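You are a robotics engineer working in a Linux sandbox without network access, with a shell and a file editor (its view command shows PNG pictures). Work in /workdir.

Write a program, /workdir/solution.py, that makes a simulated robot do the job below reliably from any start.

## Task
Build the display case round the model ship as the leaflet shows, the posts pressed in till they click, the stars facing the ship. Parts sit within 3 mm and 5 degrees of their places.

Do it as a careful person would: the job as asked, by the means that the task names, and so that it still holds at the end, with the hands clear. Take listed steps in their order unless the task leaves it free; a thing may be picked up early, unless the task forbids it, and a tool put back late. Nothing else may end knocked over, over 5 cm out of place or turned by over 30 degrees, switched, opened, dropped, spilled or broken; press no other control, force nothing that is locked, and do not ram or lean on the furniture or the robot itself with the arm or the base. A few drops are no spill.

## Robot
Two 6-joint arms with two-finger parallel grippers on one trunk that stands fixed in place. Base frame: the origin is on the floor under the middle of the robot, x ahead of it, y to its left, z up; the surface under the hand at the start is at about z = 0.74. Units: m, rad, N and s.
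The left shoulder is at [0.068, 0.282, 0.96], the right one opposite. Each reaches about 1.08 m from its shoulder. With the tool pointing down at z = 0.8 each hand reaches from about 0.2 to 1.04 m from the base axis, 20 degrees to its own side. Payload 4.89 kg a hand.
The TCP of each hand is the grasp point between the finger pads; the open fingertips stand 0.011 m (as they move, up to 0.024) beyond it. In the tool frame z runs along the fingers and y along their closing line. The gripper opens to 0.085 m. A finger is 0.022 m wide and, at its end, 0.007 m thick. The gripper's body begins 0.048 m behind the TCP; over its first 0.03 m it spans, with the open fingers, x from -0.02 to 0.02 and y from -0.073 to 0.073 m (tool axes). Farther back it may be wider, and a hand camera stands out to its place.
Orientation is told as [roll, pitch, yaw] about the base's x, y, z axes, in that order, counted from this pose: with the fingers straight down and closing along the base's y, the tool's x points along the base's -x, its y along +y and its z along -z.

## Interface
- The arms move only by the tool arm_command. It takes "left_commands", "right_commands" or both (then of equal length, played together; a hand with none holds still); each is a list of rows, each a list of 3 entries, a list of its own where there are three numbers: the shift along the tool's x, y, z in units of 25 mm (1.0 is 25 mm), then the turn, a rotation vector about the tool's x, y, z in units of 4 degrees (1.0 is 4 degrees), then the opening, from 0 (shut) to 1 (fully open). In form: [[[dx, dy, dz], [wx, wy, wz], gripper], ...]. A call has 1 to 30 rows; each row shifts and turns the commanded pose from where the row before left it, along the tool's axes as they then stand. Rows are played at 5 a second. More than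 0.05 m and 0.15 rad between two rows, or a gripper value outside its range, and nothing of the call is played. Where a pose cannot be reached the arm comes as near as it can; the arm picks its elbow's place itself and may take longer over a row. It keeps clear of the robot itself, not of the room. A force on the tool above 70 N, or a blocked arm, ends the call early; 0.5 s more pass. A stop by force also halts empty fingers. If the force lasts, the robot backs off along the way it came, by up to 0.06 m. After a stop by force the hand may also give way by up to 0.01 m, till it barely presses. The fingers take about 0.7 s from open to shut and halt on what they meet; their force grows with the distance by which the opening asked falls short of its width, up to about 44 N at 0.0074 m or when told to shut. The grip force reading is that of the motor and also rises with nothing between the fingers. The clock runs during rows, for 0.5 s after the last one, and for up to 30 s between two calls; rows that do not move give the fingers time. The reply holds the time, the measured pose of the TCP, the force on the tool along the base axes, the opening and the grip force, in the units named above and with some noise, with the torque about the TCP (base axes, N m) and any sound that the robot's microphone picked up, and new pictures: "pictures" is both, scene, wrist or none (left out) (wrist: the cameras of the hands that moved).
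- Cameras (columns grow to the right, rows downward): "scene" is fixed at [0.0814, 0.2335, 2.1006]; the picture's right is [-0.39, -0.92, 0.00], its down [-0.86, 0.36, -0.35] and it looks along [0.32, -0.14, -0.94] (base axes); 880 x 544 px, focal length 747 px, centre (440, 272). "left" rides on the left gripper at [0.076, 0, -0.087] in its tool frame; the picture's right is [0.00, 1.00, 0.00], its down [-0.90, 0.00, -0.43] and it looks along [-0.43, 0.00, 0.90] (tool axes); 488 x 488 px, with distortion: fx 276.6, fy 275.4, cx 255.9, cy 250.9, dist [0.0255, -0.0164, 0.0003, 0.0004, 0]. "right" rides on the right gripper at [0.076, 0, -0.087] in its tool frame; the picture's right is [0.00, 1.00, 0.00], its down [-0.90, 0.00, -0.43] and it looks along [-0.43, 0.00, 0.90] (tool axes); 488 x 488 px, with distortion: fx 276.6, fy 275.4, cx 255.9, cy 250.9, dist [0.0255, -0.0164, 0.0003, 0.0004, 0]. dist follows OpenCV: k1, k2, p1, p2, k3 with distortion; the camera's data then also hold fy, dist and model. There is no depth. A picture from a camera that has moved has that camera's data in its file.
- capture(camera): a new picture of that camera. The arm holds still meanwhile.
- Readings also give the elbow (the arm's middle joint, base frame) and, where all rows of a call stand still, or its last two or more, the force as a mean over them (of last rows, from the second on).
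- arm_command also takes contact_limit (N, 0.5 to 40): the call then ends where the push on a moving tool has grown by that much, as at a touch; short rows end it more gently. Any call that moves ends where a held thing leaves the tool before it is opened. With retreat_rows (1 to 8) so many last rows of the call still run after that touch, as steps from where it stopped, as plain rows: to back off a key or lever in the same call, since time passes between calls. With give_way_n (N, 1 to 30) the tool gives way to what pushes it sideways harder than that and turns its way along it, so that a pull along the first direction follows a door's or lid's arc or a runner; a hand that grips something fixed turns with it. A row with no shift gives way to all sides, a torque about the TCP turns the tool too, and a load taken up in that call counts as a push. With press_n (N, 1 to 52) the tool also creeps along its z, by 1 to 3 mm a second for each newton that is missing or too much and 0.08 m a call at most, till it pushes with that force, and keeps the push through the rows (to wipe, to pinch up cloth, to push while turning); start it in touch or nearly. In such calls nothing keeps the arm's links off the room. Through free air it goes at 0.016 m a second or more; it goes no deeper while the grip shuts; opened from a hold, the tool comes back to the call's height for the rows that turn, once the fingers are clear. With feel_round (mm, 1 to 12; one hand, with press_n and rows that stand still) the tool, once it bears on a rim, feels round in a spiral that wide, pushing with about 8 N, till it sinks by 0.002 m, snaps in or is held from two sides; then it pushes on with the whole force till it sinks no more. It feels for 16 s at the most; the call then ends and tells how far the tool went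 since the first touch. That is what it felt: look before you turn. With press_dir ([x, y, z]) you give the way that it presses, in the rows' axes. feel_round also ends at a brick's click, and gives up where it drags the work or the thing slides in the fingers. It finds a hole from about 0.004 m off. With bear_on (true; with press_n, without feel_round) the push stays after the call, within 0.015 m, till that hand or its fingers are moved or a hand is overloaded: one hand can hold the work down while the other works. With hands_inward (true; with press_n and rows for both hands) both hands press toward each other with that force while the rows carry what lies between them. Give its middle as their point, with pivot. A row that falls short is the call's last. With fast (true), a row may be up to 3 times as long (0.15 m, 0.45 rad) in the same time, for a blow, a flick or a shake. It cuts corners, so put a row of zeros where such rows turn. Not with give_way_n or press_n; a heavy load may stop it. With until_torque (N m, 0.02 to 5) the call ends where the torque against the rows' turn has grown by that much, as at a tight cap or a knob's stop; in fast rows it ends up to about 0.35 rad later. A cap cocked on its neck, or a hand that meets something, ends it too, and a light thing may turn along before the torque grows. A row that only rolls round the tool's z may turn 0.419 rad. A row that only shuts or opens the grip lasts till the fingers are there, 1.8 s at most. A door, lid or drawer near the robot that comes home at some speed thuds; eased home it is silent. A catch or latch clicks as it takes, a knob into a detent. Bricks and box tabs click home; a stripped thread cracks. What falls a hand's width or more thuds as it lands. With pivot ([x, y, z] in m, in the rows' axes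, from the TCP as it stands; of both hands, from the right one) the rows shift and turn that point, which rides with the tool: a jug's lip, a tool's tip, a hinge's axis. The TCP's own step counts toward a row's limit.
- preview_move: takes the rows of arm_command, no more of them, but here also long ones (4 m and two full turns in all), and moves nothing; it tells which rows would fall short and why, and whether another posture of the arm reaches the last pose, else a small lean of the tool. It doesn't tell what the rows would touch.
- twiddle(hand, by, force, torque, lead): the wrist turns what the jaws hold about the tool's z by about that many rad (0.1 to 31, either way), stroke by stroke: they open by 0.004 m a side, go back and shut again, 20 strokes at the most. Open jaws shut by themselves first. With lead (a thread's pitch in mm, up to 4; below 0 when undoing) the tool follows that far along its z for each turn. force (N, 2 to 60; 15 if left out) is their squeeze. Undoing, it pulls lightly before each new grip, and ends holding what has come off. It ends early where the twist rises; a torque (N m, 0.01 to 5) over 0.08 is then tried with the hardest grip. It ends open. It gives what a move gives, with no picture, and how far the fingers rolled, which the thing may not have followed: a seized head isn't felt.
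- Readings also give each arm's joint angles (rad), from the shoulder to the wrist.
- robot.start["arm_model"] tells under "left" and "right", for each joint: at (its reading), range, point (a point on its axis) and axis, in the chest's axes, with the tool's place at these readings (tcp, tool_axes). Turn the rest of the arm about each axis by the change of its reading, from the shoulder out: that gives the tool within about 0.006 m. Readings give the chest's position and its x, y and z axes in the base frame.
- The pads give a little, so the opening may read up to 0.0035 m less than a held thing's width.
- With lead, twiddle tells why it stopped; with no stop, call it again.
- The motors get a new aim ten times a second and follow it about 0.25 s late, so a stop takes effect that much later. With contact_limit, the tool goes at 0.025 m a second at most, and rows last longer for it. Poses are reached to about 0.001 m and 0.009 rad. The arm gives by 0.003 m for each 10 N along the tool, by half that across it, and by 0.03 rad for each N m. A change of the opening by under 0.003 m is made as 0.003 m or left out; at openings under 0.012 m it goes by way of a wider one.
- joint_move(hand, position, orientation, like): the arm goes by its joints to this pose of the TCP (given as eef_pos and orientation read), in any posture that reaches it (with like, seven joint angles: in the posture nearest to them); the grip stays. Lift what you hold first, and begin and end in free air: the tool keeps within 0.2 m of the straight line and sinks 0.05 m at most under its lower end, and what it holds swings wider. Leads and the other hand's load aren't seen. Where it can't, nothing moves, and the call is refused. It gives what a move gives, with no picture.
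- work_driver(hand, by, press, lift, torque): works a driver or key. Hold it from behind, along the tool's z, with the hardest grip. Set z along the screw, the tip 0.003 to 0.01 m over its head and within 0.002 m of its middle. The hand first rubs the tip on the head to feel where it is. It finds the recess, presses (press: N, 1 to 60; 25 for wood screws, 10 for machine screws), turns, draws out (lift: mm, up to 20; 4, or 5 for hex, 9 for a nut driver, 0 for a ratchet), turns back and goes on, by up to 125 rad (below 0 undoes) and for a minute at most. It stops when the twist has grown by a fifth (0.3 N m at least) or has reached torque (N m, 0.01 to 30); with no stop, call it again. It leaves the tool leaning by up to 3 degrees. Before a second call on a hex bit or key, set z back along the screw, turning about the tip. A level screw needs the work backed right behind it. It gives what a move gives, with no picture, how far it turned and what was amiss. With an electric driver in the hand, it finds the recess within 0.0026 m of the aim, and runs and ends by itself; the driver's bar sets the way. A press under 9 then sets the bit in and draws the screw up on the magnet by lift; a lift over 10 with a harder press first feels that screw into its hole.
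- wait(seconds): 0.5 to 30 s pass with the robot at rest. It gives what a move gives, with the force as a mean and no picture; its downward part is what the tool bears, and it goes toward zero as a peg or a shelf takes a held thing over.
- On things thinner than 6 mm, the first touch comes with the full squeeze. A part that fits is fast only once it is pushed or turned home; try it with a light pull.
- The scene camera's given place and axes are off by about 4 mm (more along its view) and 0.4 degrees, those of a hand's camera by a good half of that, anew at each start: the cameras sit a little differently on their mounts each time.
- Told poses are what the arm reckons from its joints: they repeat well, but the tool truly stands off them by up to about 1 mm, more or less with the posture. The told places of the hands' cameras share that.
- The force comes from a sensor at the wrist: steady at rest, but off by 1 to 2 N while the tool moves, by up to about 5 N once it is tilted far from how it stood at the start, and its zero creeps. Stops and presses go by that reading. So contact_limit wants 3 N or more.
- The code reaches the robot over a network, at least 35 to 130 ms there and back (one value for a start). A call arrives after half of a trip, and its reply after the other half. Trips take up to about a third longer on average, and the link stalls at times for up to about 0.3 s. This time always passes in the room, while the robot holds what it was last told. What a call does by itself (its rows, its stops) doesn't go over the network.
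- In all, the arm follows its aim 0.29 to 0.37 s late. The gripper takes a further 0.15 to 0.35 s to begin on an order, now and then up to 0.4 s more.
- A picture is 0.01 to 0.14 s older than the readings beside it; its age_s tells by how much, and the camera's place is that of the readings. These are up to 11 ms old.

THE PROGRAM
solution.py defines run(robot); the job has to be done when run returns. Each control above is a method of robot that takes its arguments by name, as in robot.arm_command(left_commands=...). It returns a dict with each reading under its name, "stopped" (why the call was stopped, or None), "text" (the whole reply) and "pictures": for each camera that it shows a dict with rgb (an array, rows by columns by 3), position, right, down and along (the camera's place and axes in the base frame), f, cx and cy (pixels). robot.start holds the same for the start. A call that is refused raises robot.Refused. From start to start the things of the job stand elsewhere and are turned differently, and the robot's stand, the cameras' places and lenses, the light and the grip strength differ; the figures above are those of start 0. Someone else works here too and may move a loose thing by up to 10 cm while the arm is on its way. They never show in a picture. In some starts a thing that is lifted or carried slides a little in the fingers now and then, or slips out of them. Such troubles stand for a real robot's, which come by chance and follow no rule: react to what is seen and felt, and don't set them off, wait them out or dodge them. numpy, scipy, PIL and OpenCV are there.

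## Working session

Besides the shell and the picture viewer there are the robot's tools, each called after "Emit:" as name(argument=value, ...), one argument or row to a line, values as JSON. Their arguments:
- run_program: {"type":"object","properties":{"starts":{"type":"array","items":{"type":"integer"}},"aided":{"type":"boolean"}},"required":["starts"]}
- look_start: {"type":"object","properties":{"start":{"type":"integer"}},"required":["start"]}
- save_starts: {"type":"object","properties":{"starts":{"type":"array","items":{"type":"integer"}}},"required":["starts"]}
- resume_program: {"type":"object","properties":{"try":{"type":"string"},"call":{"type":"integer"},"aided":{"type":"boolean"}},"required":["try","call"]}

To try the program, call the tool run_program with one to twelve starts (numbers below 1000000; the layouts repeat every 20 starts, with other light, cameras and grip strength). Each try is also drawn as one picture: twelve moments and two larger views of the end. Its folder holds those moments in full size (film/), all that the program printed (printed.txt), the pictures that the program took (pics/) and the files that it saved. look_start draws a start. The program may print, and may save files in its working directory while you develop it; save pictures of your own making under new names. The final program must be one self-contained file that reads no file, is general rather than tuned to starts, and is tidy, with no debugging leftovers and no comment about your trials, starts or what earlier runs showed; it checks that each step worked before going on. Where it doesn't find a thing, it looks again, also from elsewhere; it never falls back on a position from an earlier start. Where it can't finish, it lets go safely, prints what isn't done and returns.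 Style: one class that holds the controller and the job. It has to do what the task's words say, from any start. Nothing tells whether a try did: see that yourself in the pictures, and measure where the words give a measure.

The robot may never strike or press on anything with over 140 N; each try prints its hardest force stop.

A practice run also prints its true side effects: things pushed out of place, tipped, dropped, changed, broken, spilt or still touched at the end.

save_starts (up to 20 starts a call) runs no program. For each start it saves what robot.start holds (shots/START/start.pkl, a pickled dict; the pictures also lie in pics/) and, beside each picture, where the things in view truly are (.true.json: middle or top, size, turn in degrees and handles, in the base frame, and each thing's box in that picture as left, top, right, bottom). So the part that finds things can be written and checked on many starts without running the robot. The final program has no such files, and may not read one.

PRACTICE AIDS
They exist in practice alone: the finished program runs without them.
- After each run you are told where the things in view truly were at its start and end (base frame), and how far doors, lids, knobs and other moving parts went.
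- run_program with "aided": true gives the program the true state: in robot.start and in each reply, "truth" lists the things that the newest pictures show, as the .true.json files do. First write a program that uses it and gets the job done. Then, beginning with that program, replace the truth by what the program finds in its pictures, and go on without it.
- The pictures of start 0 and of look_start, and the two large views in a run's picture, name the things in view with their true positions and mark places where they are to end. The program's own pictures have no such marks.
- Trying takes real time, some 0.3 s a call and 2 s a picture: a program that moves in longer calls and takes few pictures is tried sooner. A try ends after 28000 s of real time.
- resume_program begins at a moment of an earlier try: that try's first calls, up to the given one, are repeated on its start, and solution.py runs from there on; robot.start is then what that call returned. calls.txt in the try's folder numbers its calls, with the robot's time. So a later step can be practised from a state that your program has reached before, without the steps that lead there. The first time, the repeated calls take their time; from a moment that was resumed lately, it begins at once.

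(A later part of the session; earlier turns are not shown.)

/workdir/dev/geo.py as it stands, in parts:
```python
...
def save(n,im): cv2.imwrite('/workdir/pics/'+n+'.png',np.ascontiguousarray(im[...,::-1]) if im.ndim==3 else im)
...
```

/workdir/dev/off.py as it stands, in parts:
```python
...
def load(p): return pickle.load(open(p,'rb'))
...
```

```bash
cd /workdir; cp solution.py dev/solution_v9_tested.py; cp -r dev/src dev/src_v9; python3 - <<'E'
from PIL import Image, ImageDraw
import json,glob,os
d='runs/069_start315/pics/'
allp=sorted((os.path.basename(p)[:-4] for p in glob.glob(d+'*.png')),key=lambda n:int(n.split('_')[0]))
print(len(allp)); print(allp[:110])
for n in allp[30:90]:
    j=json.load(open(d+n+'.json')); print(n,j['position'],end='; ')
E
awk '$2>560 && $2<980 {printf "%s:%s ", $1,$2}' runs/069_start315/calls.txt
```

```text
688
['000_scene', '000_left', '000_right', '004_scene', '005_left', '006_right', '008_right', '011_right', '014_right', '016_right', '019_right', '022_right', '026_left', '029_left', '031_left', '034_left', '036_left', '040_left', '044_right', '047_right', '049_right', '052_right', '054_right', '058_right', '062_left', '065_left', '067_left', '070_left', '072_left', '075_left', '079_right', '084_right', '086_right', '089_right', '091_right', '095_left', '100_left', '102_left', '105_left', '107_left', '109_left', '112_left', '115_left', '117_left', '128_left', '138_left', '142_left', '150_left', '165_left', '170_right', '178_right', '191_right', '194_right', '205_right', '230_right', '233_right', '244_right', '257_right', '261_left', '269_left', '283_left', '286_left', '294_left', '315_left', '318_left', '326_left', '337_left', '340_left', '347_left', '361_left', '365_right', '374_right', '381_right', '393_right', '405_right', '416_right',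 '419_right', '421_right', '423_right', '425_right', '427_right', '429_right', '431_right', '434_right', '436_right', '439_right', '446_right', '448_right', '450_right', '453_right', '455_right', '457_right', '459_right', '460_scene', '462_right', '464_right', '466_right', '468_right', '470_right', '472_right', '474_right', '476_right', '478_right', '480_right', '483_right', '485_right', '487_right', '489_right', '491_right', '493_right']
079_right [0.5942, 0.0, 1.0212]; 084_right [0.5928, 0.0018, 0.9334]; 086_right [0.6421, -0.0699, 0.969]; 089_right [0.644, 0.0728, 0.969]; 091_right [0.5931, 0.0019, 1.0183]; 095_left [0.596, 0.0012, 1.0219]; 100_left [0.5931, -0.0004, 0.9355]; 102_left [0.6433, -0.0712, 0.9704]; 105_left [0.6422, 0.0718, 0.9704]; 107_left [0.5929, 0.0006, 1.0201]; 109_left [0.5803, 0.2249, 1.0264]; 112_left [0.6754, 0.3014, 0.9768]; 115_left [0.6554, 0.4826, 0.9844]; 117_left [0.6535, 0.4989, 0.9145]; 128_left [0.6713, 0.0481, 0.9566]; 138_left [0.5967, 0.0002, 1.0207]; 142_left [0.5028, -0.1659, 0.9887]; 150_left [0.653, 0.087, 0.9922]; 165_left [0.5976, -0.0007, 1.0212]; 170_right [0.502, -0.2255, 0.9875]; 178_right [0.5397, 0.0852, 0.991]; 191_right [0.5962, -0.0014, 1.0198]; 194_right [0.5016, -0.2849, 0.9869]; 205_right [0.6525, -0.0874, 0.9906]; 230_right [0.5959, -0.0002, 1.0192]; 233_right [0.5017, -0.3452, 0.9871]; 244_right [0.5395, -0.0859, 0.9908]; 257_right [0.5959, -0.0, 1.0202]; 261_left [0.7949, 0.3024, 0.9715]; 269_left [0.7291, 0.0745, 1.0661]; 283_left [0.5964, -0.0012, 1.0206]; 286_left [0.6453, 0.3007, 0.9727]; 294_left [0.597, -0.0857, 1.0685]; 315_left [0.5963, -0.0001, 1.0209]; 318_left [0.6967, 0.3017, 0.9726]; 326_left [0.596, 0.0866, 1.0673]; 337_left [0.5971, 0.0, 1.0205]; 340_left [0.7453, 0.3024, 0.9732]; 347_left [0.6159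, 0.075, 1.068]; 361_left [0.5959, -0.0002, 1.0207]; 365_right [0.6529, -0.2498, 0.9254]; 374_right [0.5961, -0.0009, 1.0157]; 381_right [0.5977, -0.0018, 1.0237]; 393_right [0.5971, 0.0001, 1.024]; 405_right [0.6556, -0.2499, 0.9191]; 416_right [0.6328, -0.2498, 1.0354]; 419_right [0.6028, -0.15, 1.0363]; 421_right [0.5329, -0.2495, 1.0353]; 423_right [0.6029, -0.3505, 1.0358]; 425_right [0.6725, -0.321, 1.0356]; 427_right [0.6725, -0.1782, 1.0352]; 429_right [0.7409, -0.1725, 0.9213]; 431_right [0.6658, -0.204, 0.9204]; 434_right [0.6657, -0.2903, 0.9214]; 436_right [0.7407, -0.3216, 0.9212]; 439_right [0.6534, -0.2318, 0.9261]; 446_right [0.5953, -0.002, 1.0168]; 448_right [0.5757, -0.0012, 1.1359]; 450_right [0.5451, 0.0987, 1.1354]; 453_right [0.4758, -0.0005, 1.1351]; 281:561.1 282:563.3 283:570.0 284:571.9 285:573.5 286:574.6 287:575.9 288:577.6 289:579.5 290:581.5 291:582.6 292:585.0 293:589.3 294:590.4 295:592.3 296:593.2 297:595.7 298:597.0 299:598.5 300:602.2 301:603.4 302:605.6 303:606.7 304:607.8 305:608.9 306:615.6 307:617.9 308:619.5 309:620.6 310:621.9 311:623.6 312:627.7 313:629.8 314:631.0 315:636.0 316:637.5 317:641.9 318:643.0 319:644.7 320:645.6 321:646.7 322:649.2 323:650.5 324:652.0 325:655.7 326:656.9 327:658.5 328:660.2 329:661.7 330:664.0 331:665.3 332:668.5 333:669.6 334:671.6 335:672.8 336:673.9 337:675.0 338:676.7 339:694.0 340:695.5 341:697.8 342:699.1 343:702.4 344:703.5 345:705.6 346:706.7 347:707.8 348:708.9 349:710.1 350:727.4 351:729.0 352:731.3 353:732.6 354:737.5 355:738.6 356:740.6 357:741.7 358:742.8 359:744.6 360:761.9 361:763.2 362:764.5 363:766.2 364:768.1 365:769.7 366:770.8 367:772.7 368:773.9 369:776.0 370:777.1 371:779.3 372:780.4 373:784.0 374:785.1 375:790.7 376:791.8 377:803.1 378:804.2 379:807.6 380:808.7 381:812.3 382:813.4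 383:816.7 384:817.8 385:828.9 386:833.7 387:834.8 388:837.0 389:837.9 390:840.4 391:842.6 392:844.1 393:847.8 394:848.9 395:851.4 396:852.5 397:854.5 398:855.6 399:857.8 400:858.9 401:861.1 402:862.2 403:865.8 404:866.9 405:872.6 406:873.7 407:873.8 408:877.6 409:878.7 410:880.7 411:881.8 412:884.0 413:885.1 414:887.3 415:888.4 416:892.0 417:893.1 418:898.8 419:899.9 420:904.2 421:905.4 422:910.5 423:911.6 424:913.5 425:914.7 426:916.9 427:918.0 428:920.1 429:921.3 430:924.9 431:926.0 432:931.6 433:932.8 434:937.8 435:938.9 436:940.9 437:942.0 438:944.2 439:945.3 440:948.9 441:950.0 442:955.7 443:957.1 444:961.2 445:964.7 446:966.5 447:967.6 448:969.5 449:970.6 450:972.8 451:973.9 452:976.0 453:977.3 
```

View /workdir/runs/069_start315/film.png

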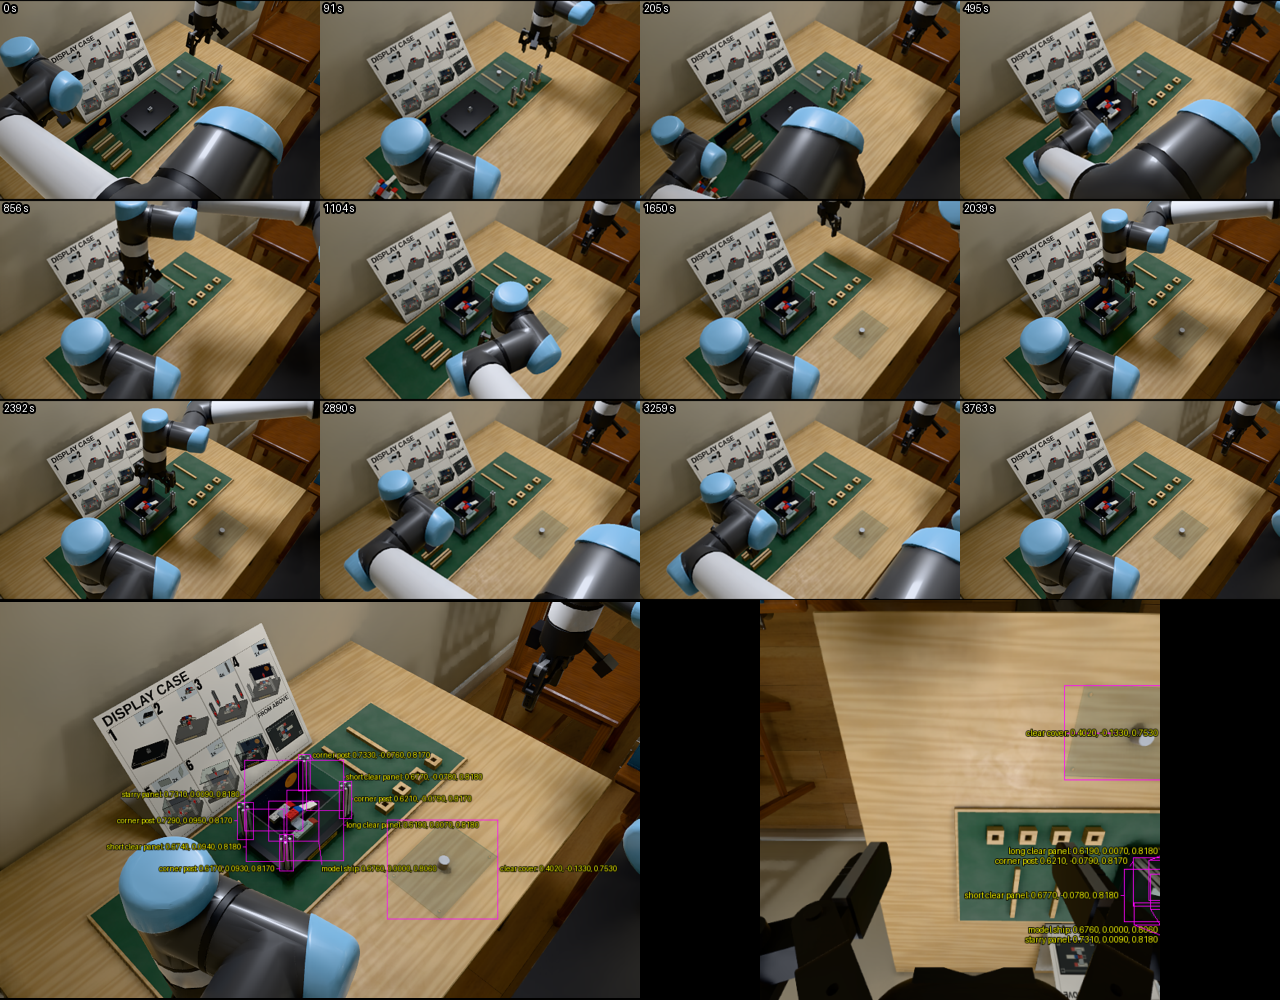

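```bash
cd /workdir; cmp solution.py runs/069_start315/solution.py && echo "solution.py is the tested one"; python3 - <<'E'
from PIL import Image, ImageDraw
import glob
P=[(d[-3:],sorted(glob.glob(d+'/pics/*_right.png'))[-1]) for d in sorted(glob.glob('runs/069_start*'))[:-1]]
P+=[('315 '+n,f'runs/069_start315/pics/{n}_right.png') for n in ('374','381','393','446')]
W=Image.new('RGB',(5*320,3*320))
for i,(t,p) in enumerate(P):
    im=Image.open(p).convert('RGB').rotate(180).crop((40,80,440,480)).resize((320,320)); ImageDraw.Draw(im).text((5,5),t,fill='yellow'); W.paste(im,(320*(i%5),320*(i//5)))
W.save('/tmp/ends2.png')
E
```

```text
solution.py is the tested one
```

View /tmp/ends2.png

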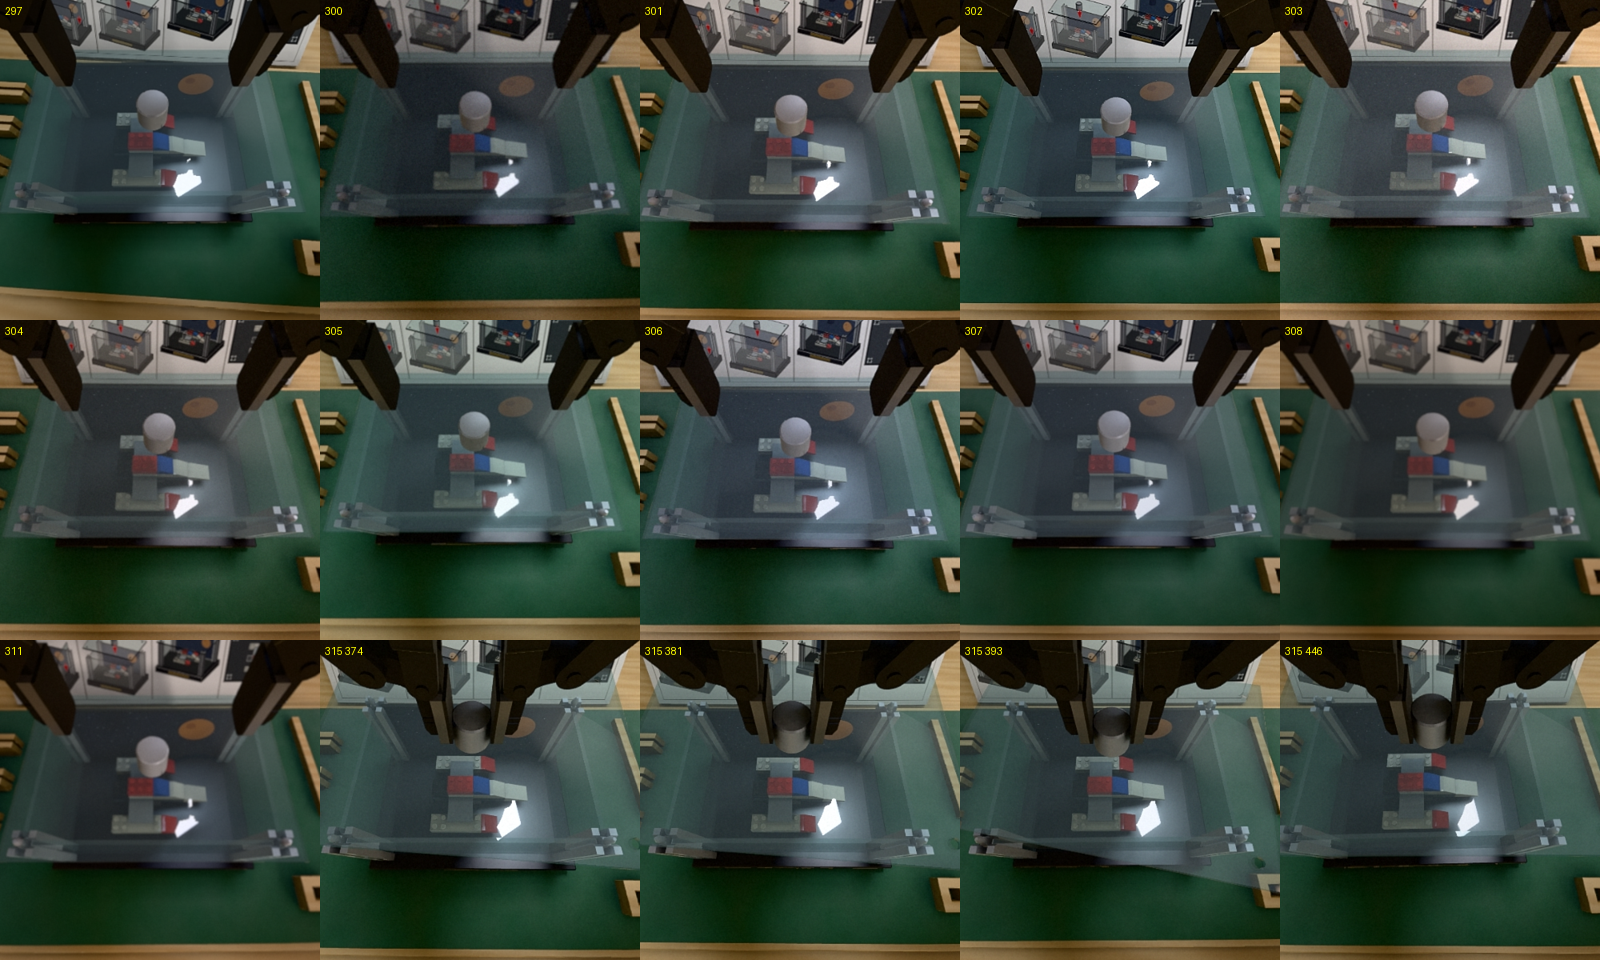

